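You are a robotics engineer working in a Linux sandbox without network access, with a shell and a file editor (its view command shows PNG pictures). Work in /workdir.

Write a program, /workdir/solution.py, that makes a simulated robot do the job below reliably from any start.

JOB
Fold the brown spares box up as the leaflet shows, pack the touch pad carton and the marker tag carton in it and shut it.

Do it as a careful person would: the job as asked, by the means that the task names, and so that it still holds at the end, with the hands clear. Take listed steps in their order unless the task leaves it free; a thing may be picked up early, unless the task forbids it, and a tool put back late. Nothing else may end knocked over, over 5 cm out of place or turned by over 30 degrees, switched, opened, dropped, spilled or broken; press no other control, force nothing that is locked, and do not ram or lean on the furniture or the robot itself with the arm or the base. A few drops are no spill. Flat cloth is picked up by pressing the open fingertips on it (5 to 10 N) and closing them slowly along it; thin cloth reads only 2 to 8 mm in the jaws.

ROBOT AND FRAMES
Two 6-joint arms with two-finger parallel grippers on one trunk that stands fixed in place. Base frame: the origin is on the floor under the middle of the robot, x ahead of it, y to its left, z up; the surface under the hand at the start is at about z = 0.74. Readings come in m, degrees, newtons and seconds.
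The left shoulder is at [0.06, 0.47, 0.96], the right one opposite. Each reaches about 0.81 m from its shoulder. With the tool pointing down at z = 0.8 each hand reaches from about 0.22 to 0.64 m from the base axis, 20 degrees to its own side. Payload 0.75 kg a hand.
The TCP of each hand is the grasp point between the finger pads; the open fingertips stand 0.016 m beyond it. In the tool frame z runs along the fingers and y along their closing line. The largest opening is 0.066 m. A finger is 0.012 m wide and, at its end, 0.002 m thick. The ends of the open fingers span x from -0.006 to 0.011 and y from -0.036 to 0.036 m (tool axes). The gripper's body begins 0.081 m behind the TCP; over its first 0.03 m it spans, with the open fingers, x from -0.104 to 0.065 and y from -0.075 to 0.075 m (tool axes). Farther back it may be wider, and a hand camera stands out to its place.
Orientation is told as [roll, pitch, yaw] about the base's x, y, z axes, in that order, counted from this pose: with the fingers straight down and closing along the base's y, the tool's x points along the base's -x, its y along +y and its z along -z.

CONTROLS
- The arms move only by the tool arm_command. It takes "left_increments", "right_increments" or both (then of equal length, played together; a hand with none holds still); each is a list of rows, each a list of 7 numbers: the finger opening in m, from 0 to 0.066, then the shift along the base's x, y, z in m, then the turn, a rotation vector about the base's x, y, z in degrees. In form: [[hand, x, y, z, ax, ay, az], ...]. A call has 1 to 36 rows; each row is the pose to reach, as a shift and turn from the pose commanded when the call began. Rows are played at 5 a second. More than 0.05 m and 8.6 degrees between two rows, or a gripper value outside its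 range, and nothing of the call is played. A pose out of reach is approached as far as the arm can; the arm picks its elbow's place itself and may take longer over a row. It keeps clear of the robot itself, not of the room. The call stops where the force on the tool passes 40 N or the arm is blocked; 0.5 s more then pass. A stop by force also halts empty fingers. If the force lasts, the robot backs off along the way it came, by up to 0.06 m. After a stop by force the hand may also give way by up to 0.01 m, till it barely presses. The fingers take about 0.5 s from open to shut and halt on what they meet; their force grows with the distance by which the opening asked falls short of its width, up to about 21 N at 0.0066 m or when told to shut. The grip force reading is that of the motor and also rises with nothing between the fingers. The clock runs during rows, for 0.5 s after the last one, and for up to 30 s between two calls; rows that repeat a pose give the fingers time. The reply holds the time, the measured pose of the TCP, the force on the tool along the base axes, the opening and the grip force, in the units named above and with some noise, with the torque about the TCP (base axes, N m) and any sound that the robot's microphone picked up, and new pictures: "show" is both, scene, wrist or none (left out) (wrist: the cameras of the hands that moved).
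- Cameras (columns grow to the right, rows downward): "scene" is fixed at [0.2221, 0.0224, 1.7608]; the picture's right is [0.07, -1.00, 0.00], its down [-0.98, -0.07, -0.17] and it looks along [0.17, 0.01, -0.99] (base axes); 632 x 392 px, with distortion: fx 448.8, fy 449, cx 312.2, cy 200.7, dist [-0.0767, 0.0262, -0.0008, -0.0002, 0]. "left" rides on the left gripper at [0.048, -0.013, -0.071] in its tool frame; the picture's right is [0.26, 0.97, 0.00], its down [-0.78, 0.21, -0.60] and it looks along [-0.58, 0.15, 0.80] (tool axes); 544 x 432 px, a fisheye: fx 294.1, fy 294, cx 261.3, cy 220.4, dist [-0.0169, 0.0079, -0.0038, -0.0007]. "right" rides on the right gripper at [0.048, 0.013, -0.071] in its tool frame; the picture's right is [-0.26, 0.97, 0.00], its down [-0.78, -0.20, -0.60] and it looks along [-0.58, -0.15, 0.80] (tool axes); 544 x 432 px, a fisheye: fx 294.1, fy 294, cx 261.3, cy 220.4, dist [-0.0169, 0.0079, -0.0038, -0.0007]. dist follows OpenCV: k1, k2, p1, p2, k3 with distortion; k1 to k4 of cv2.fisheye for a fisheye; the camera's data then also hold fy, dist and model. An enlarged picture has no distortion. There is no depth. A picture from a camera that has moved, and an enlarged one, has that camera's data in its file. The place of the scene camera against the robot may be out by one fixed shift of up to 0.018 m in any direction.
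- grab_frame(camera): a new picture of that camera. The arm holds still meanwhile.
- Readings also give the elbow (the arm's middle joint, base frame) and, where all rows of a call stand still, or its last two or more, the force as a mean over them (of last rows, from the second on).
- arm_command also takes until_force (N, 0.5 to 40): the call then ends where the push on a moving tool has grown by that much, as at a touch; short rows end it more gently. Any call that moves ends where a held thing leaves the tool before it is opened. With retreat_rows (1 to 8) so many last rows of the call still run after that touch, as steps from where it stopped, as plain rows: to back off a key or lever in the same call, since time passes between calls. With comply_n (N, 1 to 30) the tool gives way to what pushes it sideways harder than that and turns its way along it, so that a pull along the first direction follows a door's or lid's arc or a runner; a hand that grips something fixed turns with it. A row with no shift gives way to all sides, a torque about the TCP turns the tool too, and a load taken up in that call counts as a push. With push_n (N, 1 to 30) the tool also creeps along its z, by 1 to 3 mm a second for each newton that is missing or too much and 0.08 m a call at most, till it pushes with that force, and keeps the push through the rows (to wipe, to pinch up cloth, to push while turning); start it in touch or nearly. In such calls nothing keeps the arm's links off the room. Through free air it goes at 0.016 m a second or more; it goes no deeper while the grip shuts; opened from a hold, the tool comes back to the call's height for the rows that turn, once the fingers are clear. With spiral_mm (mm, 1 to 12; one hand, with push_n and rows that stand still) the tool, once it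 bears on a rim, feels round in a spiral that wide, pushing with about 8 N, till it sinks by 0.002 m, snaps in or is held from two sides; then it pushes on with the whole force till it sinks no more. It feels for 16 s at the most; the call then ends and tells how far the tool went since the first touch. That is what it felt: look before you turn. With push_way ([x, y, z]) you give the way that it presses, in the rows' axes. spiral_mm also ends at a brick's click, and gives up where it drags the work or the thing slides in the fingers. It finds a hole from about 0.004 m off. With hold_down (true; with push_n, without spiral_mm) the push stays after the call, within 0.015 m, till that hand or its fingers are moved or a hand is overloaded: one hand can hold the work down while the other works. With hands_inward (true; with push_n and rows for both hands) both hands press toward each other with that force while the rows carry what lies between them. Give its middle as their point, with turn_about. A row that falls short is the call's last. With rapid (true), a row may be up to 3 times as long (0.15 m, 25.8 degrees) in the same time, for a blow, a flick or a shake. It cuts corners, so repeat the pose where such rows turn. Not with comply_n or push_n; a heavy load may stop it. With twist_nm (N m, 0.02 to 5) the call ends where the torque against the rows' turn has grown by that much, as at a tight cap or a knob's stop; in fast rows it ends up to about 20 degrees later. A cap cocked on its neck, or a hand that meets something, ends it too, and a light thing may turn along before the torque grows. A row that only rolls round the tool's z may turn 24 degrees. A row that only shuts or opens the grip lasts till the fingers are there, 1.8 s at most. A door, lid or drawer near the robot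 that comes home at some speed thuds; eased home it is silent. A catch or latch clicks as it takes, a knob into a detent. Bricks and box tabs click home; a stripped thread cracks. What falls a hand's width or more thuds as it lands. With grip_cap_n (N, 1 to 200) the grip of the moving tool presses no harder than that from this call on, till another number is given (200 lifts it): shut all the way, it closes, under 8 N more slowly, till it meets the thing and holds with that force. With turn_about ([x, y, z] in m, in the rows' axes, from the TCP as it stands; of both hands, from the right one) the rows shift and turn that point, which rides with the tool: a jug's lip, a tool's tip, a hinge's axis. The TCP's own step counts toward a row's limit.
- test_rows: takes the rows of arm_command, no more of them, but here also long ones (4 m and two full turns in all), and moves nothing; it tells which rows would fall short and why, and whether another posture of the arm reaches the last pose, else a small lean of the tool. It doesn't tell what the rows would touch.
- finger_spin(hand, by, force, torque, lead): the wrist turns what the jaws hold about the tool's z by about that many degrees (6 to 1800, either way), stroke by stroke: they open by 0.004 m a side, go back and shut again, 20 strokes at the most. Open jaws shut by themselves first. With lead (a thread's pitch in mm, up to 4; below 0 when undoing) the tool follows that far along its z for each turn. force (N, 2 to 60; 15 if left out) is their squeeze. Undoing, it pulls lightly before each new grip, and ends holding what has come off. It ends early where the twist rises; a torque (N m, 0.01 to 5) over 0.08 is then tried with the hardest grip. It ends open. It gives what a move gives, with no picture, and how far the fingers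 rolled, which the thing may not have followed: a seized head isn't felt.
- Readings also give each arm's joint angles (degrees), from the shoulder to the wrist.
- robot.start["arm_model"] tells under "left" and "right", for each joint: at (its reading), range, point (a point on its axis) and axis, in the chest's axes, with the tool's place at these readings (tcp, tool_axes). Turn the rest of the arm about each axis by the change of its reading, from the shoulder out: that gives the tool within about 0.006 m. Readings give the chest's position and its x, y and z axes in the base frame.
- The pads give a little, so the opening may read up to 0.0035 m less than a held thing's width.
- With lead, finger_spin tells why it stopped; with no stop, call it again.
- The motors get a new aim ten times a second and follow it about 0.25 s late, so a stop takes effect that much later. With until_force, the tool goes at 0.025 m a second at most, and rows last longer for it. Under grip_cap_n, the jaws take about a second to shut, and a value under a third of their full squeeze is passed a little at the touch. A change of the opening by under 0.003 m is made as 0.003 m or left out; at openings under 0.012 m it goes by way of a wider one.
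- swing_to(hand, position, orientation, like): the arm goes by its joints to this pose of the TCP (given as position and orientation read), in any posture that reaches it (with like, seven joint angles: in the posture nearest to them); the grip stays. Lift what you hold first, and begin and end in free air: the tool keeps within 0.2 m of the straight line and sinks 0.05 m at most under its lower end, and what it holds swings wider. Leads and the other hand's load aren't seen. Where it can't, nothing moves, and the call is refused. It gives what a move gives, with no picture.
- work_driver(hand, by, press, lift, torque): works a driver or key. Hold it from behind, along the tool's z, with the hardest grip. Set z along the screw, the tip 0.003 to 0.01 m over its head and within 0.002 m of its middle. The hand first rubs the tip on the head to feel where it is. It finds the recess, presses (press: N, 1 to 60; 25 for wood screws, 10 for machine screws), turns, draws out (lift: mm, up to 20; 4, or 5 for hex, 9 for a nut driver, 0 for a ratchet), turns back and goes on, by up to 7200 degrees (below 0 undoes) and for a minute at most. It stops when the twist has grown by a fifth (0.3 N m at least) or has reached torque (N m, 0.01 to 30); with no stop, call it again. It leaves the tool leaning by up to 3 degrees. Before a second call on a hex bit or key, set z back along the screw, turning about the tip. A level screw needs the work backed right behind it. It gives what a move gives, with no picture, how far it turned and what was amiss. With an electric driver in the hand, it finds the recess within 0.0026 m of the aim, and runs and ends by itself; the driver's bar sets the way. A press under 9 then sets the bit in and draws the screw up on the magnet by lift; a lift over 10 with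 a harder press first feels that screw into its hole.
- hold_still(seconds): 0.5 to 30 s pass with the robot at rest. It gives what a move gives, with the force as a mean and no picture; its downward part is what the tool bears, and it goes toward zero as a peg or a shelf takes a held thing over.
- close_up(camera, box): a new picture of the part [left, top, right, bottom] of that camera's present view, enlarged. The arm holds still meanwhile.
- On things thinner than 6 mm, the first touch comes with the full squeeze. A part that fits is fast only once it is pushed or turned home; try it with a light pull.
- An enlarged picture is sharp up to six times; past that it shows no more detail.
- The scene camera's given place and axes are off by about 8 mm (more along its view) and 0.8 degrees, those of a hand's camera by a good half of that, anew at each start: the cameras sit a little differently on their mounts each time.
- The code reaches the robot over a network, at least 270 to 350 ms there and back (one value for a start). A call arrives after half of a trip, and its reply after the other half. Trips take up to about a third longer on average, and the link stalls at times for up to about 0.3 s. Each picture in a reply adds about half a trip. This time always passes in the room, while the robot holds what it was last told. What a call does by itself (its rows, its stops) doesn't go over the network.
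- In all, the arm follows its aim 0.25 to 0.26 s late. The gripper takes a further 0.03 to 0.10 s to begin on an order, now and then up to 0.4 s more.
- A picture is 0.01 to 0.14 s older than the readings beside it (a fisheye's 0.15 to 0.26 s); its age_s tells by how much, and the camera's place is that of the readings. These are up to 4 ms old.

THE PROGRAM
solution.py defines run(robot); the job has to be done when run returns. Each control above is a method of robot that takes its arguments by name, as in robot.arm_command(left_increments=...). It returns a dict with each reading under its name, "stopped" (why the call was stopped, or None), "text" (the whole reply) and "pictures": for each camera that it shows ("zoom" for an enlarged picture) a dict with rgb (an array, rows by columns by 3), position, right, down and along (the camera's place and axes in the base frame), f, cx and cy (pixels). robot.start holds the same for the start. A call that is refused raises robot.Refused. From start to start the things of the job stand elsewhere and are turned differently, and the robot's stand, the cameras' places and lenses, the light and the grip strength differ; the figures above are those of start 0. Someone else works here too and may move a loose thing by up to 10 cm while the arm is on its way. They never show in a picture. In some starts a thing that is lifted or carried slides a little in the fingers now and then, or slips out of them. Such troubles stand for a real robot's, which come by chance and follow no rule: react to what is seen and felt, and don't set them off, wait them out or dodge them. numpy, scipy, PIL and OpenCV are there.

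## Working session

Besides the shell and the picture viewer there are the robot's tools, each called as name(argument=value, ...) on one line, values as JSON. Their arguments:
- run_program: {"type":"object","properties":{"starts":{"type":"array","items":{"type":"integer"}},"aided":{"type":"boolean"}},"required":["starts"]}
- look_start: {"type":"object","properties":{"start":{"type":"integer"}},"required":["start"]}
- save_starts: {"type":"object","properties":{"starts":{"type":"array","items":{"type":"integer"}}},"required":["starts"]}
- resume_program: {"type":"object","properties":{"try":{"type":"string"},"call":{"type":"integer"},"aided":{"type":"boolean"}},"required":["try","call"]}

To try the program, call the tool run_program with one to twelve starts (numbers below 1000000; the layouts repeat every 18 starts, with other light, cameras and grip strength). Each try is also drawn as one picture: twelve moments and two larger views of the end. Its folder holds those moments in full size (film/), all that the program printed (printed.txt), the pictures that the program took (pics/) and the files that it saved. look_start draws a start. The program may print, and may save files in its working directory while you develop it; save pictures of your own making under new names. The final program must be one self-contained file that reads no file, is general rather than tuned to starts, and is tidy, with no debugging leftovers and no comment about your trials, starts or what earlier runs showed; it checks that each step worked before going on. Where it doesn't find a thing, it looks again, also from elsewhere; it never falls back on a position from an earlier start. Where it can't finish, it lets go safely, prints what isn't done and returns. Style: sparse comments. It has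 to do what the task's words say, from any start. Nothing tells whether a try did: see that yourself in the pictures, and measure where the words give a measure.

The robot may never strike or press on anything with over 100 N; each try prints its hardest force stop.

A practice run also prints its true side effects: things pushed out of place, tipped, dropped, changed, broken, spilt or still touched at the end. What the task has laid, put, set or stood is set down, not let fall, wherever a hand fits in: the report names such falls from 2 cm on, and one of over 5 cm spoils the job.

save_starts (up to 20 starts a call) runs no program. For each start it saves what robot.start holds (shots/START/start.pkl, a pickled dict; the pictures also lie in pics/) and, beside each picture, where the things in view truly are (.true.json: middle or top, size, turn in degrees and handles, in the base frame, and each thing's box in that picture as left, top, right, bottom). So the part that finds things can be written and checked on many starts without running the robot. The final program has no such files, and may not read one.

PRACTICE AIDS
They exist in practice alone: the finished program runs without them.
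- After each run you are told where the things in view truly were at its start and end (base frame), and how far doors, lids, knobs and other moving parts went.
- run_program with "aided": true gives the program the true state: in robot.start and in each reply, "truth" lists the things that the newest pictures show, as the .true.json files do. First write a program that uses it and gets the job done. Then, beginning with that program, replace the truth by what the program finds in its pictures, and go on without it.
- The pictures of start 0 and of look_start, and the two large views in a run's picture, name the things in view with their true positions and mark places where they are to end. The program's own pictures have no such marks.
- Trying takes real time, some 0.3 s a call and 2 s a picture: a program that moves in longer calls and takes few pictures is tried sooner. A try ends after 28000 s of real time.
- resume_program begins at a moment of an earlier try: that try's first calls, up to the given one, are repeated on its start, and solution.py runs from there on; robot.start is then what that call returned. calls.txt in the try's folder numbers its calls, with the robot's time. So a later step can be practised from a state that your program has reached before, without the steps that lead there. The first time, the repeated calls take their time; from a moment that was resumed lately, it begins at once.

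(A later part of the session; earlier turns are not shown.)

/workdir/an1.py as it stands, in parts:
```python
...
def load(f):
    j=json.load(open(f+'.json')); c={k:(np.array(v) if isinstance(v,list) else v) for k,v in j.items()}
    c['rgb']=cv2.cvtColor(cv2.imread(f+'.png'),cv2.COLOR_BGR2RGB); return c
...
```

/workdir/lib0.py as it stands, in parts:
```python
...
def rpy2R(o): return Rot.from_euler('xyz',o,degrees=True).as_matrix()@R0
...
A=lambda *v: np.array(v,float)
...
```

```bash
cd /workdir && cat st3.py st4.py m.py mk.sh dry.py
```

```text
def grip_front(P,z,op,a=0,**k):
    T=rv([a,0,0]); c=A(0,-93,0); return P(c+T@(A(0,-88.2,z)-c),T,op,**k) if 0 else P(c+T@(A(0,-88.2,z)-c),T@R0,op,**k)
def back(g):
    P=g.box(); hold=lambda *a,**k:grip_front(P,*a,**k); RL=rv([-58,0,0])@R0
    def arc(t,r,**k):
        a=np.radians(t); return P((0,91.6+r*np.cos(a),1.5+r*np.sin(a)),RL,0,**k)
    g.go({'right':[hold(85,44,joint=True),hold(60,44)],'left':[P((0,400,120),RL,0,joint=True)]},cap=200)
    g.go({'right':[hold(12,44,step=10),hold(12,0,wait=4)]+[hold(12,0,a) for a in (5,10,15,20,24)]}); g.rep('tilted',['right'],['bw','lid','fl'])
    g.go({'left':[P((0,385,85),RL,0),arc(13,232,step=10)]})
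    g.go({'right':[hold(12,0,a) for a in (18,12,6,0)]+[hold(9,0,F=(0,0,-14))]}); g.rep('down',['right'],['bw','lid','fl'])
    g.go({'left':[arc(t,np.interp(t,[13,35,50,70,86],[232,222,200,170,140]),step=12) for t in range(20,87,6)]}); g.rep('raised',['left'],['bw','lid','fl'])
    g.go({'left':[P((0,103,70),RL,0,step=10,F=(0,-2,0)),P((0,102,50),RL,0,step=5,F=(0,-3,0)),P((0,94,42),RL,0,step=4,F=(0,-5,0),wait=2)]}); g.rep('upright',['left','right'],['bw','lid','fl'])
    g.r=g.robot.hold_still(seconds=5); g.n+=1
    g.go({'left':[P((0,125,35),RL,0,step=8),P((0,200,60),RL,0),P((0,330,140),RL,0)]}); g.rep('back',['right'],['bw','lid','fl'])
def lidframe(g,P,**over):
    a=angles(g.r); a.update(over); R,t=frames(a)['lid']; return Fr(P.o+P.B@t/1e3,P.B@R)
def wing(g,sx,aim=151):
    P=g.box(); L=lidframe(g,P); key='LR'[sx>0]+'w'; flat=frame([0,-1,0],[0,0,-sx]); c=A(81.8*sx,0,1.5)
    def at(w,op,out=0,**k):
        T=rv([0,-w*sx,0]); psi=28 if sx>0 else np.interp(w,[20,90],[0,28])
        return L(c+T@A(27*sx,278,0),T@rv([0,0,-psi*sx])@flat,op,depth=-out,**k)
    if sx<0: flat=frame([0,-1,0],[0,0,-1])
    g.go({'left':[at(0,60,100,joint=True),at(0,60,45),at(0,60,step=10),at(0,0,wait=5)]},cap=200); g.rep('pinched',['left'],['bw','lid',key])
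    for ws in ((15,30,45,60,75,90),(105,120),(135,),(143,),(aim,)):
        g.go({'left':[at(w,0,turn=7) for w in ws]}); g.rep('roll%d'%ws[-1],['left'],['bw','lid','fl',key])
    g.r=g.robot.hold_still(seconds=5); g.n+=1
    g.go({'left':[at(w,0,turn=7) for w in (130,110,90)]+[at(90,30,wait=3),at(90,30,100)]}); g.rep('wing',[],['bw','lid','fl','Lw','Rw'])
def flap(g,aim=92):
    P=g.box(); a=angles(g.r); flat=frame([0,-1,0],[0,0,-1])
    def at(f,y,op,back=0,**k):
        R,t=frames(dict(bw=a['bw']-back/2,lid=a['lid']-back/2,fl=f))['fl']; return P(R@A(0,y,1.5)+t,R@flat,op,**k)
    g.go({'left':[at(0,400,60,joint=True),at(0,365,60),at(0,322,60,step=10),at(0,322,0,wait=5)]},cap=200); g.rep('pinched',['left'],['bw','lid','fl'])
    b=max(a['bw']+a['lid']-52,0)
    g.go({'left':[at(f,322,0,b*f/aim) for f in np.linspace(0,aim,8)[1:]]}); g.rep('bent',['left','right'],['bw','lid','fl'])
    g.go({'left':[at(f,322,0,b*(f-45)/(aim-45)) for f in np.linspace(aim,45,4)[1:]]+[at(45,322,30,wait=3),at(45,385,30)]}); g.rep('flap',[],['bw','lid','fl','Lw','Rw'])
def lidsnap(g):
    g.robot.close_up(camera='scene',box=[130,130,330,280]); g.n+=1
def ease(h,p,R):
    q=ik(h,p-R[:,2]*0.016,R)
    return -99 if q is None else min(64-q[1],q[4]-18,118-q[4],(165-abs(q[5]))/2,(165-abs(q[3]))/2,150-q[2])
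def fetch(g,name):
    t=[t for t in g.r['truth'] if t['name']==name][0]; p=A(*t['centre'][:2],0.758); d=p-A(0.06,-0.47,0.758); r=np.linalg.norm(d); d/=r
    R=frame(d*np.tan(np.radians(32))-A(0,0,1),np.cross([0,0,1],d)); q=p-d*(r-0.53)
    g.go({'right':[W(p+A(0,0,.05),R,0,joint=True),W(p+A(0,0,.012),R,0),W(p,R,0,F=(0,0,-5),step=4),W(q,R,0,F=A(0,0,-5)-2*d,step=8),W(q+A(0,0,.06),R,0)]},cap=200)
    print('fetched',[(t['centre'],t['yaw']) for t in g.r['truth'] if t['name']==name])
def pack(g,name,x):
    t=[t for t in g.r['truth'] if t['name']==name][0]; P=g.box(); C=Fr(A(*t['centre'][:2],0.74),rv([0,0,t['yaw']])); opts=[]
    for turn in (0,180):
        for flip in (1,-1):
            for pitch in (20,26,32,38):
                R=rv([pitch,0,0])@frame([0,0,-1],[flip,0,0]); D=C.turned(turn)
                opts.append((min(min(ease('right',f((xx,0,z),R,0).p,f.B@R) for f,xx in ((D,0),(P,x)) for z in (5,90)),8)-pitch/10,turn,flip,pitch,R,D))
    e,turn,flip,pitch,R,D=max(opts,key=lambda o:o[0]); print(name,e,turn,flip,pitch)
    g.go({'right':[D((0,0,90),R,66,joint=True),D((0,0,40),R,66),D((0,0,6),R,66,step=8),D((0,0,6),R,0,wait=5)]},cap=14); g.rep('grasp',['right'],[])
    w=g.gap('right')
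    g.go({'right':[D((0,0,85),R,0,step=12),P((x,0,85),R,0,joint=True),P((x,0,30),R,0,step=10),P((x,0,8.5),R,0,step=4,wait=1)]}); g.rep('lowered',['right'],[])
    g.go({'right':[P((x,0,8.5),R,w+6,wait=3),P((x,0,40),R,w+6,step=8),P((x,0,100),R,w+6)]}); g.rep('placed',['right'],[])
    print([(np.round(P.local(A(*t['centre']))),t['yaw']) for t in g.r['truth'] if 'carton' in t['name']])
def hook(P,dy,dz,**k): return P((0,-86.5+dy,52+dz),rv([55,0,0])@R0,12,1,**k)
def shut(g):
    P=g.box(); a0=angles(g.r); hold=lambda *a,**k:grip_front(P,*a,**k); K=['bw','lid','fl','Lw','Rw']
    def push(bw,lid,s,lean,op=56,**k):
        R,t=frames(dict(bw=bw,lid=lid))['lid']; return P(R@A(0,139.7+s,-0.5)+t,rv([-lean,0,0])@R0,op,-1,**k)
    g.go({'right':[hook(P,-30,50,joint=True),hook(P,-12,10)],'left':[P((0,400,150),rv([-62,0,0])@R0,56,-1,joint=True),P((0,370,125),rv([-62,0,0])@R0,56,-1)]},cap=200)
    g.go({'right':[hook(P,0,5,step=5),hook(P,0,0,F=(0,0,-12),step=3)],'left':[push(30,0,160,62,step=12)]})
    g.go({'left':[push(b,0,np.interp(b,[40,50,65,80,90],[160,150,120,75,45]),62,step=12) for b in (40,45,50,57,65,72,80,85,90)]}); g.rep('upright',['left'],K)
    for ls in ((10,20,30,38),(46,),(54,),(62,)):
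        g.go({'left':[push(90,l,42,np.interp(l,[0,60],[62,45]),step=4,F=A(0,-np.cos(np.radians(l)),-np.sin(np.radians(l)))*min(2+l/5,5)) for l in ls]}); g.rep('lid%d'%ls[-1],['left'],K)
def tuck(g):
    P=g.box(); K=['bw','lid','fl','Lw','Rw']; hold=lambda *a,**k:grip_front(P,*a,**k)
    def stop(fy=0,**k):
        R,t=frames(dict(bw=90,lid=62))['lid']; p=R@A(0,139.7+42,-0.5)+t
        return P(p,rv([-45,0,0])@R0,56,-1,F=(0,-1-fy,-5),jump=False,**k)
    g.go({'left':[stop()]}); g.go({'right':[hook(P,0,3,step=3),hook(P,-45,10,step=10)]}); g.rep('backed',['left'],K)
    lean=55; RF=rv([lean,0,0])@R0; u=A(0,np.cos(np.radians(lean)),np.sin(np.radians(lean)))
    def fork(phi,f,out=0,extra=0,force=0,r=24,**k):
        F=frames(dict(bw=90,lid=90-phi,fl=f)); p=F['fl'][0]@A(0,312.8+r,0)+F['fl'][1]; n=-F['lid'][0][:,2]
        op=((F['lid'][0]@A(0,300,0)+F['lid'][1]-p)@n)/(u@n)
        return P(p,RF,op+extra,-1,depth=-out,F=(0,force,-1),jump=False,**k)
    a=angles(g.r); phi=min(180-a.get('bw',90)-a.get('lid',62),36); f0=a.get('fl',44)
    g.go({'right':[fork(phi,f0,40,14),fork(phi,f0,12,14,step=10),fork(phi,f0,0,8,step=4)]}); g.rep('fork',['right'],K)
    for ps in (((phi,f0+12),(25,75)),((23,90),(20,103)),((14,103),),((8,103),)):
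        g.go({'right':[fork(p,f,0,1,force=min((f-f0)/5,9),step=4) for p,f in ps],'left':[stop(min((f-f0)/5,9)) for p,f in ps]}); g.rep('tuck%d,%d'%ps[-1],['left','right'],K)
    g.go({'right':[fork(8,96,0,1,step=3),fork(8,96,30,1,step=6)],'left':[stop(0)]}); g.rep('left in',[],K)
    top=lambda z,**k:P((0,-60,z),rv([25,0,0])@R0,0,**k)
    g.go({'right':[fork(14,96,40,1),top(110),top(80),top(52,step=5,F=(0,0,-8)),top(51,F=(0,0,-15),wait=3)]}); g.rep('pressed',['right'],K)
    g.go({'right':[top(56),top(110)],'left':[g.up('left',0),P((0,130,110),rv([-45,0,0])@R0,50)]}); g.rep('shut')
def main(g):
    shut(g); tuck(g); snap(g); g.r=g.robot.hold_still(seconds=10); g.rep('end')
cat lib0.py box0.py ctl1.py st*.py m.py > solution.py; python dry.py 0
"dry run of solution.py against a kinematic stand-in: python dry.py start"
import sys,pickle,json,io,contextlib,traceback,os
ns={}; exec(compile(open('solution.py').read(),'solution.py','exec'),ns); globals().update({k:v for k,v in ns.items() if not k.startswith('__')})
exec(open('coll.py').read())
st=0; FROM=os.environ.get('FROM')
class Mock:
    class Refused(Exception): pass
    def __init__(s):
        s.start=pickle.load(open(f'shots/{st}/start.pkl','rb')); t=json.load(open(f'shots/{st}/pics/000_scene.true.json'))
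        s.start['truth']=t['things'] if isinstance(t,dict) else t; s.start=pickle.load(open('runs/%s_start0/log.pkl'%FROM.split(':')[0],'rb'))[int((FROM+':-1').split(':')[1])][3] if FROM else s.start; s.r=dict(s.start); s.n=0; s.q={}
        s.c={h:(A(*s.r[h+'_position']),rpy2R(s.r[h+'_orientation'])) for h in SIGN}
    def put(s,h,p,R,o=None,jump=False):
        q=ik(h,p,R); assert q is not None,('reach',h,p)
        if q[1]>64 or q[4]<14 or abs(q[5])>172 or abs(q[3])>172 or q[4]>120 or (not jump and h in s.q and np.abs(q-s.q[h]).max()>20): s.warn(h,q)
        s.q[h]=q; s.r=dict(s.r); s.r[h+'_position']=list(p); s.r[h+'_orientation']=list(R2rpy(R))
        if o is not None: s.r[h+'_opening']=o if o>0 or s.r[h+'_opening']<0.05 else 0.06
    def arm_command(s,**k):
        s.n+=1
        for h in SIGN:
            rows=k.get(h+'_increments')
            if not rows: continue
            assert len(rows)<=36; p0,R0=s.c[h]; pp,RR=p0,R0
            for r in rows:
                p,R=p0+r[1:4],rv(r[4:])@R0; assert np.linalg.norm(p-pp)<=0.05 and np.linalg.norm(logR(R@RR.T))<=8.6 and 0<=r[0]<=0.066; pp,RR=p,R
                s.put(h,p,R,r[0])
            s.c[h]=(p,R)
        s.r['stopped']=None; s.r['text']=''; return s.r
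    def swing_to(s,hand,position,orientation,like=None):
        s.n+=1; s.c[hand]=(A(*position),rpy2R(orientation)); s.put(hand,*s.c[hand],jump=True); return s.r
    def warn(s,h,q):
        if getattr(s,'last',None)!=(s.n,h): f=[x for x in traceback.extract_stack() if x.filename=='solution.py' and x.name not in('go','swing')][-1]; print('  WARN',f.name,f.lineno,h,q.round(),file=sys.stderr)
        s.last=(s.n,h)
    def grab_frame(s,**k): return s.r
    def close_up(s,**k): return s.r
    def hold_still(s,seconds): return s.r
go0=ns['Ctl'].go
def go(g,way,**k):
    seq,_=g.plan(way); cur=dict(g.des); go0(g,way,**k); bad={}; N=len(next(iter(seq.values())))
    for i in sorted(set(list(range(0,N,3))+[N-1])):
        cur.update({h:w[i] for h,w in seq.items()})
        G={h:gripper(h,w.tcp(),w.R,max(w.o,2*abs(w.loc[1]))) for h,w in cur.items()}
        box=ns.get('BOXA') and (*ns['boxpose'](g.r),ns['BOXA'])
        for k,d in clearance(G,box).items():
            if d<(-3 if k[0][2:4] in('f+','f-') and k[1][:2]!='r:' and k[1]!='plate' else 8): bad[k]=min(round(d),bad.get(k,99))
    if bad: print('  CLOSE',traceback.extract_stack()[-2].name,traceback.extract_stack()[-2].lineno,' '.join('%s-%s:%d'%(*k,v) for k,v in bad.items()),file=sys.stderr)
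ns['Ctl'].go=go
ns['ang']=lambda r,k:45.0; ns['DRY']=True
m=Mock()
with contextlib.redirect_stdout(io.StringIO()): ns['run'](m)
print('dry ok',m.n,'calls')
if os.path.exists('log.pkl'): os.remove('log.pkl')
```

```bash
cd /workdir && cat vis0.py cal1.py coll.py topv2.py mont.py; ls runs | tail -50; ls shots; ls runs/037_start0 runs/037_start0/pics
```

```text
import cv2
from scipy.optimize import least_squares
from scipy.ndimage import map_coordinates
HALF=np.array([(66,352.3),(77,312.8),(83,312.8),(83,305),(122,290),(122,188.5),(110,168),(101,157.5),(95,151.5),(88,147.5),(83,146),(83,139.7),(86.7,139.7),(90,143),(122.5,143),(133,124),(133,88.2),(134.8,88.2),(134.8,-88.2),(133,-88.2),(133,-130),(122.5,-148.5),(90,-148.5),(88,-140.5),(83.5,-140.5),(81,-193),(65,-193),(62,-196),(33,-196),(30,-193)])/1e3
OUT=np.vstack([HALF,HALF[::-1]*[-1,1]])
def outline(step=0.006):
    P,N=[],[]
    polys=[OUT]+[np.array([(29.5,-83),(29.5,-88),(66.5,-88),(66.5,-83)])/1e3+[d,0] for d in (0,-0.096)]
    for poly in polys:
      for a,b in zip(poly,np.roll(poly,-1,0)):
        L=np.linalg.norm(b-a)
        if L<0.009: continue
        n=max(1,int((L-0.006)/step)); t=(b-a)/L
        for f in (np.arange(n)+.5)/n: P.append(a+t*(0.003+(L-0.006)*f)); N.append([-t[1],t[0]])
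    return np.c_[np.array(P),np.zeros(len(P))],np.c_[np.array(N),np.zeros(len(P))]
def camR(c): return np.column_stack([c['right'],c['down'],c['along']])
def proj(c,X):
    x,y,z=X[...,0],X[...,1],X[...,2]
    if c.get('model')=='fisheye':
        r=np.hypot(x,y)+1e-12; t=np.arctan2(r,z); k=c['dist']; s=t*(1+t*t*(k[0]+t*t*(k[1]+t*t*(k[2]+t*t*k[3]))))/r; a,b=x*s,y*s
    else:
        z=np.maximum(z,1e-3); a,b=x/z,y/z
        if c.get('model')=='radial':
            k=c['dist']; r=np.minimum(a*a+b*b,2); s=1+r*(k[0]+r*(k[1]+r*k[4])); a,b=a*s+2*k[2]*a*b+k[3]*(r+2*a*a),b*s+k[2]*(r+2*b*b)+2*k[3]*a*b
    return np.stack([c['cx']+c['f']*a,c['cy']+c.get('fy',c['f'])*b],-1)
def fit_flat(c,Rc,pc,o,B,draw=False,ranges=(40,25,12,6,4,4)):
    im=c['rgb'].astype('f'); I=im.sum(2); S=cv2.GaussianBlur((im[...,0]-im[...,2])/(I+20),(0,0),0.8)
    dark=cv2.dilate((cv2.blur(I,(3,3))<0.42*np.percentile(I,75)).astype('u1'),np.ones((5,5)))
    P,N=outline(); P=o+P@B.T; N=N@B.T
    for w in ranges:
        X=P+np.where(((pc-P)*N).sum(1)>0,0,0.003)[:,None]*[0,0,1]
        u=proj(c,(X-pc)@Rc); T=np.cross(N,[0,0,1]); t=proj(c,(X+T*1e-3-pc)@Rc)-u; n=np.c_[-t[:,1],t[:,0]]; n/=np.linalg.norm(n,axis=1)[:,None]
        n*=np.sign(((proj(c,(X+N*1e-3-pc)@Rc)-u)*n).sum(1))[:,None]
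        d=np.arange(-w-2,w+2.01,0.5); U=u[:,None]+n[:,None]*d[:,None]
        pr=map_coordinates(S,[U[...,1],U[...,0]],order=1); dk=map_coordinates(dark,[U[...,1],U[...,0]],order=0,cval=1)
        g=(pr[:,:-6]-pr[:,6:])*(dk[:,:-6]==0)*(dk[:,6:]==0)*(dk[:,3:-3]==0)
        k=np.clip(g.argmax(1),1,g.shape[1]-2); i=np.arange(len(k)); g0,g1,g2=g[i,k-1],g[i,k],g[i,k+1]
        off=d[3:-3][k]+0.25*np.clip((g0-g2)/(g0-2*g1+g2-1e-9),-1,1); ok=(g1>0.05)&(g0>0)&(g2>0)
        if ok.sum()<15: return Rc,pc,0,9,None
        tgt=u+n*off[:,None]
        def res(x): return np.r_[((proj(c,(X[ok]-pc-x[:3]*1e-3)@(rv(x[3:])@Rc))-tgt[ok])*n[ok]).sum(1),x[:3]*0.03*w/4,x[3:]*0.1*w/4]
        s=least_squares(res,np.zeros(6),loss='cauchy',f_scale=w/6); pc=pc+s.x[:3]*1e-3; Rc=rv(s.x[3:])@Rc
    e=np.abs(s.fun[:-6]); v=None
    if draw:
        v=cv2.cvtColor(c['rgb'],cv2.COLOR_RGB2BGR)
        for a,k in zip(proj(c,(X-pc)@Rc),ok): cv2.circle(v,(int(a[0]),int(a[1])),1,(0,255,0) if k else (0,0,255),-1)
    return Rc,pc,(e<1).sum(),np.median(e),v
from lib0 import *
import pickle,sys
from scipy.optimize import least_squares
def grav(h,q):
    p,R,O,Z=fk(h,q,True); S,E,W=O[0],O[2],O[3]
    ms=[(0.8,(S+E)/2,2),(0.75,(E+W)/2,3),(0.85,W+R[:,2]*0.09-R[:,0]*0.012,6)]
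    return A(*[sum(np.cross(c-O[j],[0,0,-9.81*m])@Z[j] for m,c,n in ms if j<n) for j in range(6)])
for st in (0,9):
  D=pickle.load(open(f'cal{st}.pkl','rb'))
  for h in SIGN:
    L=[d for d in D if d[0]==h and d[2]>45]
    for mode in (0,1,2):
      def res(x):
        r=[]
        for _,q,n,e,pc,Rc,pc0,Rc0,p,R,qp in L:
            q=ik(h,p,R); g=grav(h,q)
            qt=q+x[:6]+(mode>0)*g*x[12:18]+(mode>1)*np.tanh(g/0.03)*x[18:24]
            pt,Rt=fk(h,qt); m=R.T@(pc0-p)+x[6:9]*1e-3; M=rv(x[9:12])@R.T@Rc0
            pp=pt+Rt@m; RR=Rt@M
            t=Rc0.T@(p-pc0)
            r+=[*((pp+RR@t-pc-Rc@t)*1e3),*(logR(RR@Rc.T)*3)]
        return np.r_[r,x[:6]*0.2,x[6:9]*0.1,x[9:12]*0.7,x[12:18]*0.3,x[18:]*0.5]
      s=least_squares(res,np.zeros(24),loss='soft_l1')
      r=s.fun[:6*len(L)].reshape(-1,6)
      print(st,h,len(L),'off',s.x[:6].round(2),'mount',s.x[6:12].round(1),'flex',s.x[12:18].round(2),'bl',s.x[18:].round(2),'res mm',r[:,:3].std(0).round(2),'deg',(r[:,3:].std(0)/3).round(2))
from scipy.spatial import ConvexHull
import itertools
def _box(x,y,z): return np.array(list(itertools.product(x,y,z)),float)
class Hull:
    def __init__(s,V,step=4):
        h=ConvexHull(V); s.eq=np.unique(h.equations.round(6),axis=0); P=[V[h.vertices]]
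        for t,e,nb in zip(h.simplices,h.equations,h.neighbors):
            for k in range(3):
                if np.abs(h.equations[nb[k]]-e).max()>1e-6:
                    a,b=V[t[(k+1)%3]],V[t[(k+2)%3]]; P.append(np.linspace(a,b,int(np.linalg.norm(a-b)/step)+2))
        s.P=np.unique(np.vstack(P).round(3),axis=0); s.c=V.mean(0); s.r=np.linalg.norm(V-s.c,axis=1).max()
def hdist(a,Ta,b,Tb):
    "signed distance (mm, lower bound) between placed hulls"
    d=np.linalg.norm(Ta[0]@a.c+Ta[1]-Tb[0]@b.c-Tb[1])-a.r-b.r
    if d>30: return d
    f=lambda a,Ta,b,Tb:((((a.P@Ta[0].T+Ta[1]-Tb[1])@Tb[0])@b.eq[:,:3].T+b.eq[:,3]).max(1)).min()
    return min(f(a,Ta,b,Tb),f(b,Tb,a,Ta))
FING=Hull(np.vstack([_box((-3.5,8.5),(0,2),(16,)),_box((-22,26),(0,27),(-50,)),_box((-22,26),(0,40),(-65,-81))]),3)
BODY={'rail':Hull(_box((-32,32),(-75,75),(-81,-112)),8),'motor':Hull(_box((-32,32),(-38,38),(-112,-215)),10),'d405':Hull(_box((-104,-32),(-23,23),(-81,-135)),8)}
CAM={h:Hull(_box((32,65),(-13*s-15,-13*s+15),(-62,-100)),8) for h,s in SIGN.items()}
def gripper(h,p,R,o):
    p=p*1e3; G={k:(v,(R,p)) for k,v in BODY.items()}; G['cam']=(CAM[h],(R,p))
    for sg in (1,-1): G['f%+d'%sg]=(FING,(R@np.diag([1,sg,1]),p+R[:,1]*sg*o*500))
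    q=ik(h,p/1e3,R)
    if q is not None:
        _,_,O,Z=fk(h,q,True); z=(O[3]-O[2])/0.3; G['fore']=(FORE,(frame(z,Z[2]),O[3]*1e3))
    return G
FORE=Hull(_box((-28,28),(-32,32),(25,-300)),12)
def _sym(P): return P+[(-x,y) for x,y in P[::-1]]
POLY={'floor':_sym([(86.5,-91.6),(86.5,91.6)]),'Rs':[(86.5,-88.2),(134.8,-88.2),(134.8,88.2),(86.5,88.2)],'RF':[(90,-88.2),(90,-148.5),(122.5,-148.5),(133,-130),(133,-88.2)],'RB':[(90,88.2),(133,88.2),(133,124),(122.5,143),(90,143)],
 'fw':_sym([(88,-139.6),(88,-91.6)]),'wt':_sym([(84,-146.5),(84,-139.6)]),'iw':_sym([(81,-193),(83.5,-146.5)]),'bw':_sym([(86.7,91.6),(86.7,139.7)]),'lid':_sym([(82.5,139.7),(82.5,312.8)]),'fl':_sym([(77,312.8),(66,352.3)]),
 'Rw':[(81.8,146),(88,147.5),(95,151.5),(110,168),(122,188.5),(122,290),(81.8,305)]}
for a,b in(('Ls','Rs'),('LF','RF'),('LB','RB'),('Lw','Rw')): POLY[a]=[(-x,y) for x,y in POLY[b]]
PANEL={k:Hull(np.array([(x,y,z) for x,y in P for z in (0,3)],float)) for k,P in POLY.items()}
PLATE=Hull(_box((-100,172),(-600,600),(790,835)),20)
def clearance(G,box=None):
    "G: {hand: gripper}; box: (o,B,angles); returns {pair: mm}"
    D={}
    for h,g in G.items():
        for k,(a,T) in g.items():
            D[h[0]+':'+k,'table']=(a.P@T[0][2]+T[1][2]).min()-740
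            D[h[0]+':'+k,'plate']=hdist(a,T,PLATE,(np.eye(3),np.zeros(3))) if k!='fore' else 99
            if box:
                for n,(R,t) in frames(box[2]).items(): D[h[0]+':'+k,n]=hdist(a,T,PANEL[n],(box[1]@R,box[1]@t+box[0]*1e3))
    if len(G)==2:
        for (k,(a,T)),(m,(b,U)) in itertools.product(G['left'].items(),G['right'].items()): D['l:'+k,'r:'+m]=hdist(a,T,b,U)
    return D
exec(open('lib0.py').read()); exec(open('vis0.py').read())
import pickle
from mont import mont
V=[]
xs=np.arange(0.80,0.10,-0.0032); ys=np.arange(0.50,-0.52,-0.0032); G=np.stack([*np.meshgrid(xs,ys,indexing='ij'),np.full((len(xs),len(ys)),0.74)],-1)
for s in range(18):
    c=pickle.load(open(f'shots/{s}/start.pkl','rb'))['pictures']['scene']; u=proj(c,(G-c['position'])@camR(c)).astype('f')
    v=cv2.cvtColor(cv2.remap(c['rgb'],u[...,0],u[...,1],1),cv2.COLOR_RGB2BGR)
    px=lambda P:np.c_[(0.5-P[:,1])/0.0032,(0.8-P[:,0])/0.0032].round().astype(np.int32)
    cv2.polylines(v,[px(OUT+[.395,.035])],True,(0,255,0),1); cv2.polylines(v,[px(np.array([(1,1),(1,-1),(-1,-1),(-1,1)])*[.0865,.0916]+[.395,.035])],True,(0,0,255),1)
    cv2.putText(v,str(s),(3,14),0,0.5,(0,255,255),1); V.append(v)
cv2.imwrite('v/a.png',np.vstack([np.hstack((V+[V[0]*0]*2)[i:i+4]) for i in range(0,20,4)]))
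import sys,cv2,numpy as np
def mont(files,out,cols=2,scale=1.0,label=True):
    ims=[cv2.imread(f) if isinstance(f,str) else f for f in files]
    if label:
        for f,im in zip(files,ims):
            if isinstance(f,str): cv2.putText(im,f.split('/')[-1][:-4],(4,16),0,0.55,(0,255,255),2)
    h=max(i.shape[0] for i in ims); w=max(i.shape[1] for i in ims)
    rows=(len(ims)+cols-1)//cols
    M=np.zeros((rows*h,cols*w,3),np.uint8)
    for k,i in enumerate(ims):
        M[k//cols*h:k//cols*h+i.shape[0],k%cols*w:k%cols*w+i.shape[1]]=i
    if scale!=1: M=cv2.resize(M,None,fx=scale,fy=scale,interpolation=cv2.INTER_AREA if scale<1 else cv2.INTER_CUBIC)
    cv2.imwrite(out,M)
if __name__=='__main__':
    mont(sys.argv[4:],sys.argv[1],int(sys.argv[2]),float(sys.argv[3]))
002_start6
003_start6
004_start6
005_start0
005_start9
006_start0
007_start0
008_start0
009_start0
010_start0
011_start0
012_start0
013_start0
014_start0
015_start0
016_start0
017_start0
018_start0
019_start0
020_start0
021_start0
022_start0
023_start0
024_start0
025_start0
026_start0
027_start0
028_start0
029_start0
030_start0
031_start0
032_start0
033_start0
034_start0
035_start0
036_start0
037_start0
0
1
10
1013
11
113
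12
13
14
140
15
16
17
18
2
2012
3
3002
37
4
5
56
6
7
75
8
9
94
runs/037_start0:
calls.txt
film
film.png
log.pkl
pics
printed.txt
solution.py

runs/037_start0/pics:
224_zoom.json
224_zoom.png
```

```bash
cd /workdir && rm -f v/a.png && python mont.py v/a.png 3 0.8 shots/0/pics/000_scene.png shots/3/pics/000_scene.png shots/7/pics/000_scene.png shots/14/pics/000_scene.png shots/1013/pics/000_scene.png shots/56/pics/000_scene.png shots/75/pics/000_scene.png shots/94/pics/000_scene.png shots/3002/pics/000_scene.png; cat shots/0/pics/000_scene.true.json | head -c 2500; cat runs/026_start0/printed.txt | tail -50
```

```text
{"time_s": 0.0, "things": [{"name": "brown spares box", "centre": [0.353, 0.09, 0.741], "size": [0.173, 0.183, 0.003], "yaw": 7.0, "tilt": 0, "foot_top_z": [0.74, 0.743], "box": [253, 173, 337, 253]}, {"name": "touch pad carton", "centre": [0.399, -0.21, 0.749], "size": [0.052, 0.115, 0.019], "yaw": 90.0, "tilt": 0, "foot_top_z": [0.74, 0.759], "box": [414, 180, 440, 228]}, {"name": "brown spares box inside", "top": [0.353, 0.092, 0.743], "size": [0.146, 0.146], "yaw": 7.0}, {"name": "marker tag carton", "centre": [0.566, -0.256, 0.749], "size": [0.05, 0.1, 0.018], "yaw": 21.0, "tilt": 0, "foot_top_z": [0.74, 0.758], "box": [425, 122, 453, 150]}, {"name": "tennis ball", "centre": [0.31, -0.326, 0.777], "size": [0.066, 0.066, 0.066], "yaw": -84.0, "tilt": 0, "foot_top_z": [0.744, 0.81], "box": [466, 228, 497, 258]}, {"name": "brown spares box inner wall", "centre": [0.374, -0.079, 0.741], "handles": [[0.376, -0.094, 0.741]], "moves": "turns", "axis": [-0.99, -0.12, 0.0], "pivot": [0.371, -0.055, 0.741], "now": 0.0, "shut_open": [90.0, 0.0], "box": [356, 173, 382, 246]}, {"name": "brown spares box wall top", "centre": [0.371, -0.052, 0.741], "moves": "turns",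 "axis": [-0.99, -0.12, 0.0], "pivot": [0.371, -0.049, 0.741], "now": -0.0, "shut_open": [90.0, 0.0], "box": [353, 173, 361, 246]}, {"name": "small black dish", "centre": [0.31, -0.326, 0.75], "size": [0.095, 0.095, 0.02], "yaw": -84.0, "tilt": 0, "foot_top_z": [0.74, 0.76], "box": [455, 223, 501, 266]}, {"name": "brown spares box front wall", "centre": [0.368, -0.025, 0.741], "moves": "turns", "axis": [-0.99, -0.12, 0.0], "pivot": [0.365, -0.001, 0.741], "now": -0.0, "shut_open": [90.0, 0.0], "box": [333, 172, 358, 249]}, {"name": "brown spares box left front ear", "centre": [0.258, -0.04, 0.741], "handles": [[0.271, -0.062, 0.741]], "moves": "turns", "axis": [-0.99, -0.12, 0.0], "pivot": [0.254, -0.011, 0.741], "now": -0.0, "shut_open": [90.0, 0.0], "box": [335, 249, 363, 269]}, {"name": "brown spares box right front ear", "centre": [0.477, -0.013, 0.741], "handles": [[0.476, -0.036, 0.741]], "moves": "turns", "axis": [-0.99, -0.12, 0.0], "pivot": [0.475, 0.016, 0.741], "now": -0.0, "shut_open": [90.0, 0.0], "box": [330, 153, 357, 172]}, {"name": "brown spares box left side", "centre": [0.243, 0.076, 0.741], "moves": "turns", "axis": [-0.12, 0.99, 0.0], "pivot": [0.267, 0.079, 0.741], "now": 0.0, "shut_open": [90.0, 0.0], "box": [257, 249, 337, 273]}, {"name": "brown spares box left back ear", "centre"pinch #6 t153 L e[-1.6 -0.4 -0.9] F[-10   9   1] o26.8/0 | 402 31 4.9 Ls=85 RB=151 Rs=88
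ear #9 t164 | 402 32 4.5 LB=-10 LF=-10 Ls=85 RB=87 RF=-25 Rs=87
pinch #14 t186 R e[-0.4 -0.1  0.1] F[-14 -11   3] o25.6/0 | 401 33 3.3 Ls=85 RF=153 Rs=87
ear #17 t198 | 402 32 3.3 LB=-10 LF=-10 Ls=85 RB=87 RF=90 Rs=87
pinch #22 t219 L e[ 2.8  1.  -0. ] F[ 7 -8 -5] o27.6/0 | 409 30 0.8 LB=152 Ls=86 Rs=87
ear #25 t231 | 409 30 1.0 LB=89 LF=-10 Ls=86 RB=87 RF=89 Rs=87
pinch #30 t253 R e[ 4.1 -0.7  0.2] F[10  9 -6] o26.8/0 | 416 33 3.8 LF=153 Ls=86 Rs=87
ear #33 t264 | 416 33 3.4 LB=89 LF=90 Ls=86 RB=87 RF=89 Rs=87
tilted #38 t280 L e[-0.7 -1.1  0.6] F[ 6 -7 -6] o2.0/21 | 416 39 2.0 tilt13 LB=89 LF=90 Ls=89 RB=87 RF=89 Rs=87 bw=10
under #39 t283 R e[-1.8 -1.1 -0.9] F[-6 -3  5] o0.0/16 | 416 39 2.0 tilt13 
down #40 t285 L e[-0.3  0.2  2.5] F[-6  9 19] o2.0/20 R e[-0.7 -1.7 -1.9] F[-6 -4  4] o0.0/16 | 418 36 4.5 tilt1 fw=15 iw=7 wt=8
up #41 t289 R e[ 1.  -0.6  0. ] F[-9 -7  4] o40.6/0 | 418 35 4.6 fw=79 iw=6 wt=7
roll60 #42 t292 R e[ 2.9 -4.2  1.8] F[-8 -9  7] o40.8/0 | 418 35 4.6 LF=90 Ls=90 RF=90 Rs=87 fw=91 iw=12 wt=33
roll90 #43 t294 R e[ 3.1 -0.8  3. ] F[-3 -6  6] o43.6/0 | 418 35 4.7 LF=90 Ls=90 RF=92 Rs=87 fw=91 iw=12 wt=63
roll135 #44 t296 R e[2.9 1.8 7.1] F[ -9 -10  10] o30.8/1 | 418 35 4.7 LF=90 Ls=90 RF=92 Rs=90 fw=90 iw=16 wt=98
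STOPPED stopped in row 3 (right hand): the held thing left the tool; the commanded pose is now the measured one
stop #45 t298 | 418 35 4.7 LB=89 LF=90 Ls=90 RB=87 RF=91 Rs=90 fw=90 iw=52 wt=97
```

View /workdir/v/a.png

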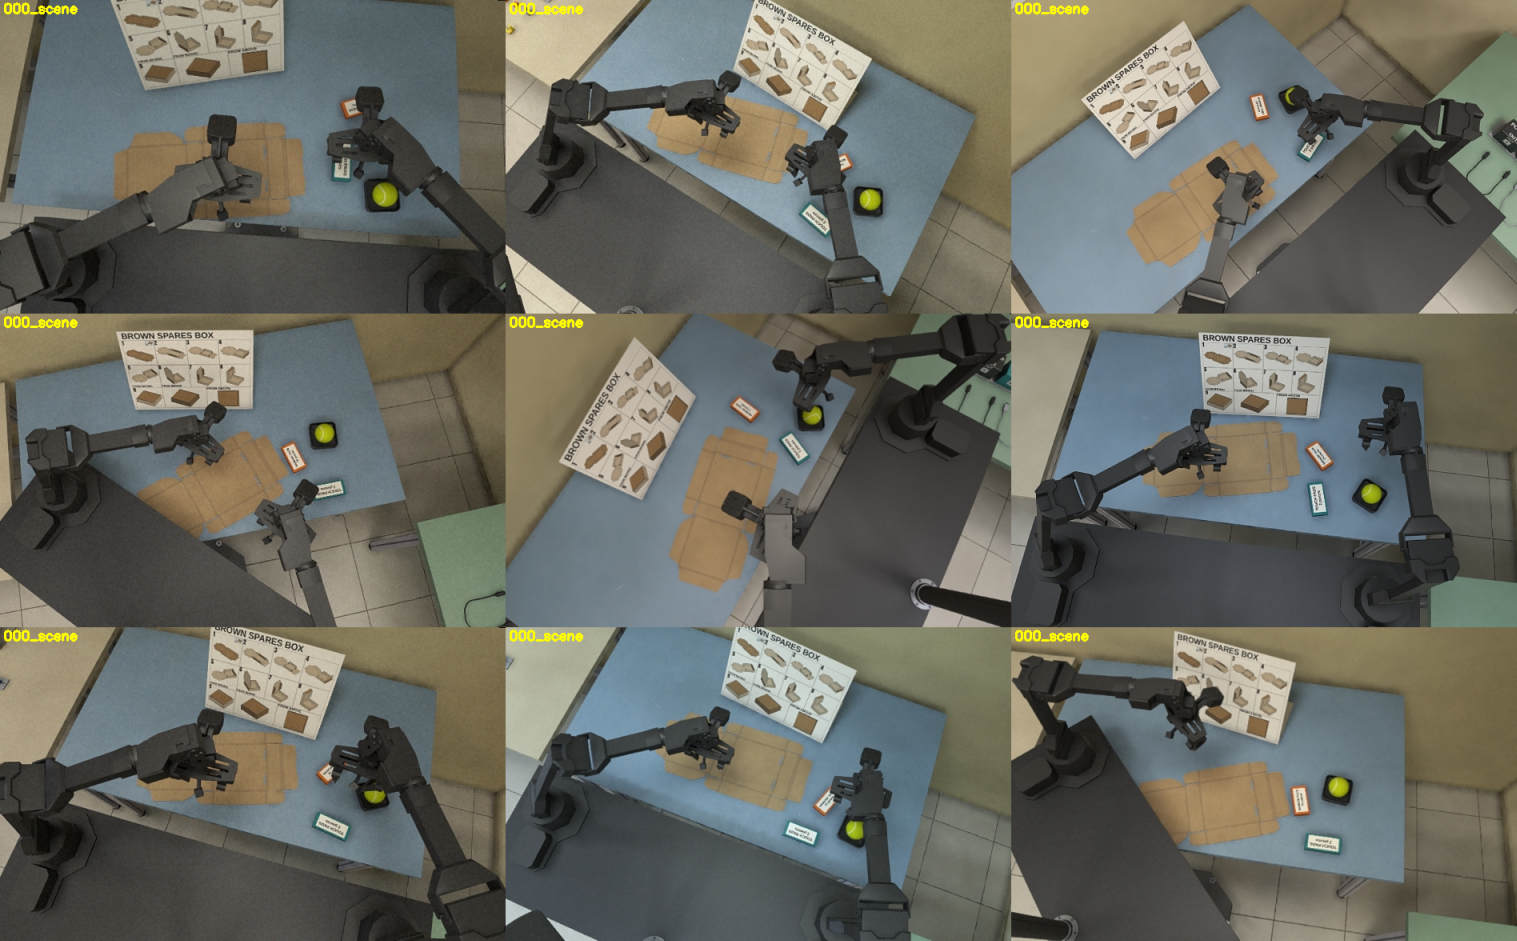

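```bash
cd /workdir && cat > an6.py <<'E'
exec(open('lib0.py').read()); exec(open('vis0.py').read())
import pickle,os
def lc(im): 
    L=np.log(cv2.blur(im.astype('f'),(3,3))+4); return np.stack([L[...,0]-L[...,2],L[...,1]-(L[...,0]+L[...,2])/2,L.mean(2)],-1)
for s in sorted(map(int,os.listdir('shots'))):
    S=pickle.load(open(f'shots/{s}/start.pkl','rb')); t=''
    T={x['name']:x for x in json.load(open(f'shots/{s}/pics/000_scene.true.json'))['things']}
    for k,c in S['pictures'].items():
        L=lc(c['rgb']).reshape(-1,3); L=L[L[:,2]>np.log(50)]
        b=L[L[:,0]<np.percentile(L[:,0],8)+0.1]; tb=np.median(b,0)
        cd=L[(L[:,0]>tb[0]+0.85)&(L[:,0]<tb[0]+1.7)&(L[:,1]<0.2)]; 
        cd=cd[cd[:,0]>np.percentile(cd[:,0],90)-0.12] if len(cd)>300 else cd*0
        t+=' | %s T%s C%s'%(k[0],tb.round(2),(np.median(cd,0)-tb).round(2))
    c=S['pictures']['left']; R=rpy2R(S['left_orientation'])
    print(s,t,(R.T@(A(*c['position'])-S['left_position'])*1e3).round(1))
print({k:(v if k!='rgb' else 0) for k,v in c.items()})
for s in range(18):
    T={x['name']:x for x in json.load(open(f'shots/{s}/pics/000_scene.true.json'))['things']}
    print(s,[(k[:6],[round(v*1e3) for v in T[k]['centre'][:2]],T[k].get('yaw')) for k in T if not k.startswith('brown spares box ') and k!='small black dish'])
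E
python an6.py
```

```text
0  | s T[-0.19  0.04  4.71] C[ 1.35 -0.   -0.37] | r T[-0.21  0.04  4.71] C[ 1.61  0.07 -0.42] | l T[-0.16  0.03  4.87] C[ 0.86  0.04 -0.36] [ 47.6 -12.5 -70.3]
1  | s T[-0.22  0.03  4.76] C[ 1.14 -0.03 -0.25] | r T[-0.2   0.04  4.77] C[ 1.56  0.07 -0.28] | l T[-0.19  0.02  5.02] C[ 1.65  0.06 -0.68] [ 48.9 -13.2 -69.8]
2  | s T[-0.16  0.06  4.89] C[ 1.3   0.01 -0.37] | r T[-0.09  0.03  4.94] C[ 1.53  0.06 -0.39] | l T[-0.15  0.03  5.11] C[ 1.59  0.03 -0.84] [ 48.3 -12.  -70.2]
3  | s T[-0.2   0.04  4.94] C[ 0.2  -0.04 -4.94] | r T[-0.09  0.03  5.07] C[ 1.57  0.08 -0.45] | l T[-0.15  0.05  5.21] C[ 1.56  0.05 -0.9 ] [ 48.8 -12.4 -70.1]
4  | s T[-0.2   0.06  4.84] C[ 1.32  0.   -0.34] | r T[-0.13  0.04  4.92] C[ 1.48  0.04 -0.19] | l T[-0.21  0.05  5.01] C[ 1.63  0.05 -0.58] [ 48.4 -13.7 -69.9]
5  | s T[-0.21  0.04  4.78] C[ 1.37 -0.   -0.51] | r T[-0.2   0.03  4.78] C[ 1.55  0.03 -0.46] | l T[-0.17  0.03  4.98] C[ 0.17 -0.03 -4.98] [ 48.  -12.2 -70.4]
6  | s T[-0.18  0.01  4.91] C[ 1.5   0.01 -0.54] | r T[-0.16  0.03  4.96] C[ 1.62  0.08 -0.51] | l T[ 0.17 -0.02  5.31] C[-0.17  0.02 -5.31] [ 48.5 -12.  -70.3]
7  | s T[-0.19  0.03  4.97] C[ 0.19 -0.03 -4.97] | r T[-0.17  0.01  4.98] C[ 1.6   0.06 -0.58] | l T[-0.15  0.02  5.08] C[nan nan nan] [ 47.2 -11.9 -70.3]
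8  | s T[-0.26  0.07  4.83] C[ 0.26 -0.07 -4.83] | r T[-0.26  0.04  5.06] C[ 1.53  0.02 -0.47] | l T[-0.2   0.04  5.08] C[nan nan nan] [ 47.4 -12.4 -70.2]
9  | s T[-0.32  0.02  4.94] C[ 1.5   0.   -0.54] | r T[-0.19  0.01  4.91] C[ 1.63  0.06 -0.44] | l T[-0.11 -0.01  4.89] C[ 1.57  0.02 -0.79] [ 47.5 -13.4 -70.5]
10  | s T[-0.16  0.04  5.06] C[ 0.16 -0.04 -5.06] | r T[-0.14  0.05  5.02] C[ 1.62  0.06 -0.78] | l T[-0.16  0.03  5.15] C[ 0.16 -0.03 -5.15] [ 47.4 -12.9 -70.5]
11  | s T[-0.17  0.    5.06] C[ 0.17 -0.   -5.06] | r T[-0.11  0.    4.92] C[ 1.54  0.03 -0.57] | l T[-0.21 -0.02  5.11] C[ 1.61  0.08 -0.66] [ 48.9 -12.3 -70.2]
12  | s T[-0.14  0.03  4.78] C[ 1.26 -0.01 -0.2 ] | r T[-0.21  0.06  4.85] C[ 1.57  0.06 -0.25] | l T[-0.18  0.04  5.01] C[ 0.18 -0.04 -5.01] [ 47.8 -12.1 -69.9]
13  | s T[-0.1   0.01  4.7 ] C[ 0.1  -0.01 -4.7 ] | r T[-0.21  0.02  4.99] C[ 1.51  0.02 -0.47] | l T[-0.21  0.01  4.91] C[ 0.21 -0.01 -4.91] [ 48.5 -13.3 -69.9]
14  | s T[-0.17  0.04  4.76] C[ 1.06 -0.04 -0.18] | r T[-0.19  0.03  5.03] C[ 1.65  0.07 -0.6 ] | l T[-0.2   0.04  4.89] C[ 0.86  0.04 -0.25] [ 49.  -13.  -70.2]
15  | s T[-0.14  0.01  4.86] C[ 1.28 -0.03 -0.49] | r T[-0.14  0.03  4.87] C[ 1.6   0.04 -0.35] | l T[-0.23  0.03  5.  ] C[ 0.23 -0.03 -5.  ] [ 48.7 -12.8 -70.1]
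16  | s T[-0.23  0.04  4.64] C[ 1.12 -0.05 -0.26] | r T[-0.22  0.05  4.83] C[ 0.22 -0.05 -4.83] | l T[-0.23  0.03  5.01] C[nan nan nan] [ 48.1 -13.  -69.6]
17  | s T[-0.22  0.03  4.87] C[ 0.22 -0.03 -4.87] | r T[-0.21  0.02  5.1 ] C[nan nan nan] | l T[-0.21  0.02  5.23] C[ 1.42  0.06 -0.4 ] [ 48.8 -12.3 -70.4]
18  | s T[-0.14  0.05  4.76] C[ 0.14 -0.05 -4.76] | r T[-0.23  0.07  4.82] C[ 1.6   0.06 -0.35] | l T[-0.24  0.04  4.95] C[ 0.86  0.05 -0.36] [ 47.7 -12.5 -70.1]
37  | s T[-0.22  0.04  4.95] C[ 0.22 -0.04 -4.95] | r T[-0.23  0.04  4.88] C[ 1.57  0.07 -0.32] | l T[-0.2   0.04  4.91] C[ 0.2  -0.04 -4.91] [ 47.7 -13.7 -70.3]
56  | s T[-0.32  0.03  4.82] C[ 1.22 -0.03 -0.37] | r T[-0.26  0.04  4.9 ] C[ 1.54  0.06 -0.24] | l T[-0.21  0.02  5.14] C[ 1.55  0.01 -0.86] [ 47.8 -12.  -70. ]
75  | s T[-0.18  0.04  4.78] C[ 1.38  0.01 -0.35] | r T[-0.13  0.03  4.93] C[ 1.51  0.04 -0.35] | l T[-0.07  0.02  5.06] C[ 0.07 -0.02 -5.06] [ 48.7 -13.4 -70.2]
94  | s T[-0.34  0.05  4.88] C[ 0.34 -0.05 -4.88] | r T[-0.25  0.06  4.92] C[ 1.51  0.05 -0.2 ] | l T[-0.31  0.03  4.95] C[nan nan nan] [ 47.4 -11.9 -70.1]
113  | s T[-0.29  0.06  4.87] C[ 0.29 -0.06 -4.87] | r T[-0.22  0.03  4.97] C[ 1.55  0.05 -0.41] | l T[-0.23  0.03  5.17] C[ 0.23 -0.03 -5.17] [ 47.3 -13.  -69.9]
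140  | s T[-0.15  0.02  4.91] C[ 0.15 -0.02 -4.91] | r T[-0.22  0.03  4.99] C[ 1.63  0.06 -0.66] | l T[-0.19  0.01  5.02] C[nan nan nan] [ 48.7 -12.  -70.3]
1013  | s T[-0.18  0.03  4.83] C[ 0.18 -0.03 -4.83] | r T[-0.24  0.03  5.03] C[ 1.49  0.03 -0.37] | l T[-0.18  0.02  5.11] C[nan nan nan] [ 48.2 -13.6 -70.1]
2012  | s T[-0.2   0.04  4.71] C[ 1.27 -0.01 -0.24] | r T[-0.17  0.02  4.96] C[ 1.63  0.05 -0.67] | l T[-0.16  0.03  4.86] C[ 0.16 -0.03 -4.86] [ 47.7 -13.3 -70.1]
3002  | s T[-0.19  0.04  4.81] C[ 0.19 -0.04 -4.81] | r T[0.03 0.16 4.81] C[-0.03 -0.16 -4.81] | l T[-0.31  0.05  4.94] C[ 0.31 -0.05 -4.94] [ 48.7 -13.1 -70.3]
{'position': array([0.3221, 0.1798, 1.0962]), 'right': array([-0.2533,  0.9673,  0.0142]), 'down': array([0.7821, 0.1962, 0.5913]), 'along': array([ 0.5692,  0.1609, -0.8063]), 'f': 294.1, 'cx': 261.3, 'cy': 220.4, 'fy': 294.0, 'dist': array([-0.0169,  0.0079, -0.0038, -0.0007]), 'model': 'fisheye', 'age_s': 0.225, 'rgb': 0}
0 [('brown ', [353, 90], 7.0), ('touch ', [399, -210], 90.0), ('marker', [566, -256], 21.0), ('tennis', [310, -326], -84.0)]
1 [('brown ', [391, -32], 10.0), ('touch ', [334, -319], 132.0), ('marker', [524, -292], -108.0), ('tennis', [486, -426], -54.0)]
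2 [('brown ', [493, -15], 12.0), ('touch ', [372, -286], -77.0), ('marker', [530, -281], -49.0), ('tennis', [404, -461], -119.0)]
3 [('brown ', [466, 38], 15.0), ('touch ', [341, -302], -11.0), ('marker', [533, -267], -124.0), ('tennis', [479, -414], -64.0)]
4 [('brown ', [466, -54], 3.0), ('touch ', [294, -288], -1.0), ('marker', [435, -336], -111.0), ('tennis', [367, -452], -96.0)]
5 [('brown ', [474, -13], 14.0), ('touch ', [345, -232], -115.0), ('marker', [570, -271], -100.0), ('tennis', [348, -360], -57.0)]
6 [('brown ', [402, 1], -6.0), ('touch ', [426, -280], 4.0), ('marker', [544, -300], 107.0), ('tennis', [470, -424], -85.0)]
7 [('brown ', [479, 37], -5.0), ('touch ', [389, -313], -165.0), ('marker', [630, -271], 64.0), ('tennis', [569, -391], -105.0)]
8 [('brown ', [314, 40], 1.0), ('touch ', [368, -255], -76.0), ('marker', [571, -255], 141.0), ('tennis', [370, -425], -100.0)]
9 [('brown ', [418, -4], 13.0), ('touch ', [392, -257], -103.0), ('marker', [531, -261], 109.0)]
10 [('brown ', [469, 52], -16.0), ('touch ', [338, -239], 84.0), ('marker', [617, -281], -177.0), ('tennis', [333, -346], -83.0)]
11 [('brown ', [439, 11], -11.0), ('touch ', [407, -317], 138.0), ('marker', [516, -280], 10.0), ('tennis', [555, -433], -86.0)]
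12 [('brown ', [441, 29], 6.0), ('touch ', [342, -258], 114.0), ('marker', [575, -221], 92.0), ('tennis', [499, -360], -78.0)]
13 [('brown ', [488, 42], 3.0), ('touch ', [387, -303], -89.0), ('marker', [598, -253], 56.0), ('tennis', [471, -422], -122.0)]
14 [('brown ', [397, 82], 64.0), ('touch ', [555, -218], 45.0), ('marker', [589, -59], -31.0)]
15 [('brown ', [498, 8], -6.0), ('touch ', [356, -273], -3.0), ('marker', [608, -260], -107.0), ('tennis', [439, -425], -92.0)]
16 [('brown ', [383, -12], -8.0), ('touch ', [285, -315], 4.0), ('marker', [551, -244], 136.0), ('tennis', [509, -370], -90.0)]
17 [('brown ', [339, 39], 26.0), ('touch ', [492, -244], -71.0), ('marker', [233, -246], 28.0), ('tennis', [292, -426], -55.0)]
```

```bash
cd /workdir && cat > an7.py <<'E'
import pickle,numpy as np,cv2
S=pickle.load(open('shots/0/start.pkl','rb')); c=S['pictures']['scene']['rgb']; print(c.shape,c.dtype,c[150,80],c[180,180],c[190,340]); print(cv2.imread('shots/0/pics/000_scene.png')[[150,180,190],[80,180,340]][:,::-1])
V=[]
for s in (0,3,9,94,3002,14):
  S=pickle.load(open(f'shots/{s}/start.pkl','rb'))
  for k,c in S['pictures'].items():
    L=np.log(cv2.blur(c['rgb'].astype('f'),(3,3))+4); m=L.mean(2)>np.log(45); u=(L[...,0]-L[...,2])[m]; v=(L[...,1]-(L[...,0]+L[...,2])/2)[m]
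    H=np.histogram2d(v,u,bins=(100,250),range=((-.5,.5),(-1,1.5)))[0]; im=cv2.applyColorMap(np.clip(np.log1p(H)*32,0,255).astype('u1'),cv2.COLORMAP_JET); im[:,100]=255; im[50]=255
    V.append(cv2.resize(im,None,fx=1.6,fy=1.6))
cv2.imwrite('v/a.png',np.vstack([np.hstack(V[i:i+3]) for i in range(0,18,3)]))
E
rm -f v/a.png; python an7.py
```

```text
(392, 632, 3) uint8 [ 97 117 125] [141 119  84] [142 117  84]
[[ 97 117 125]
 [141 119  84]
 [142 117  84]]
```

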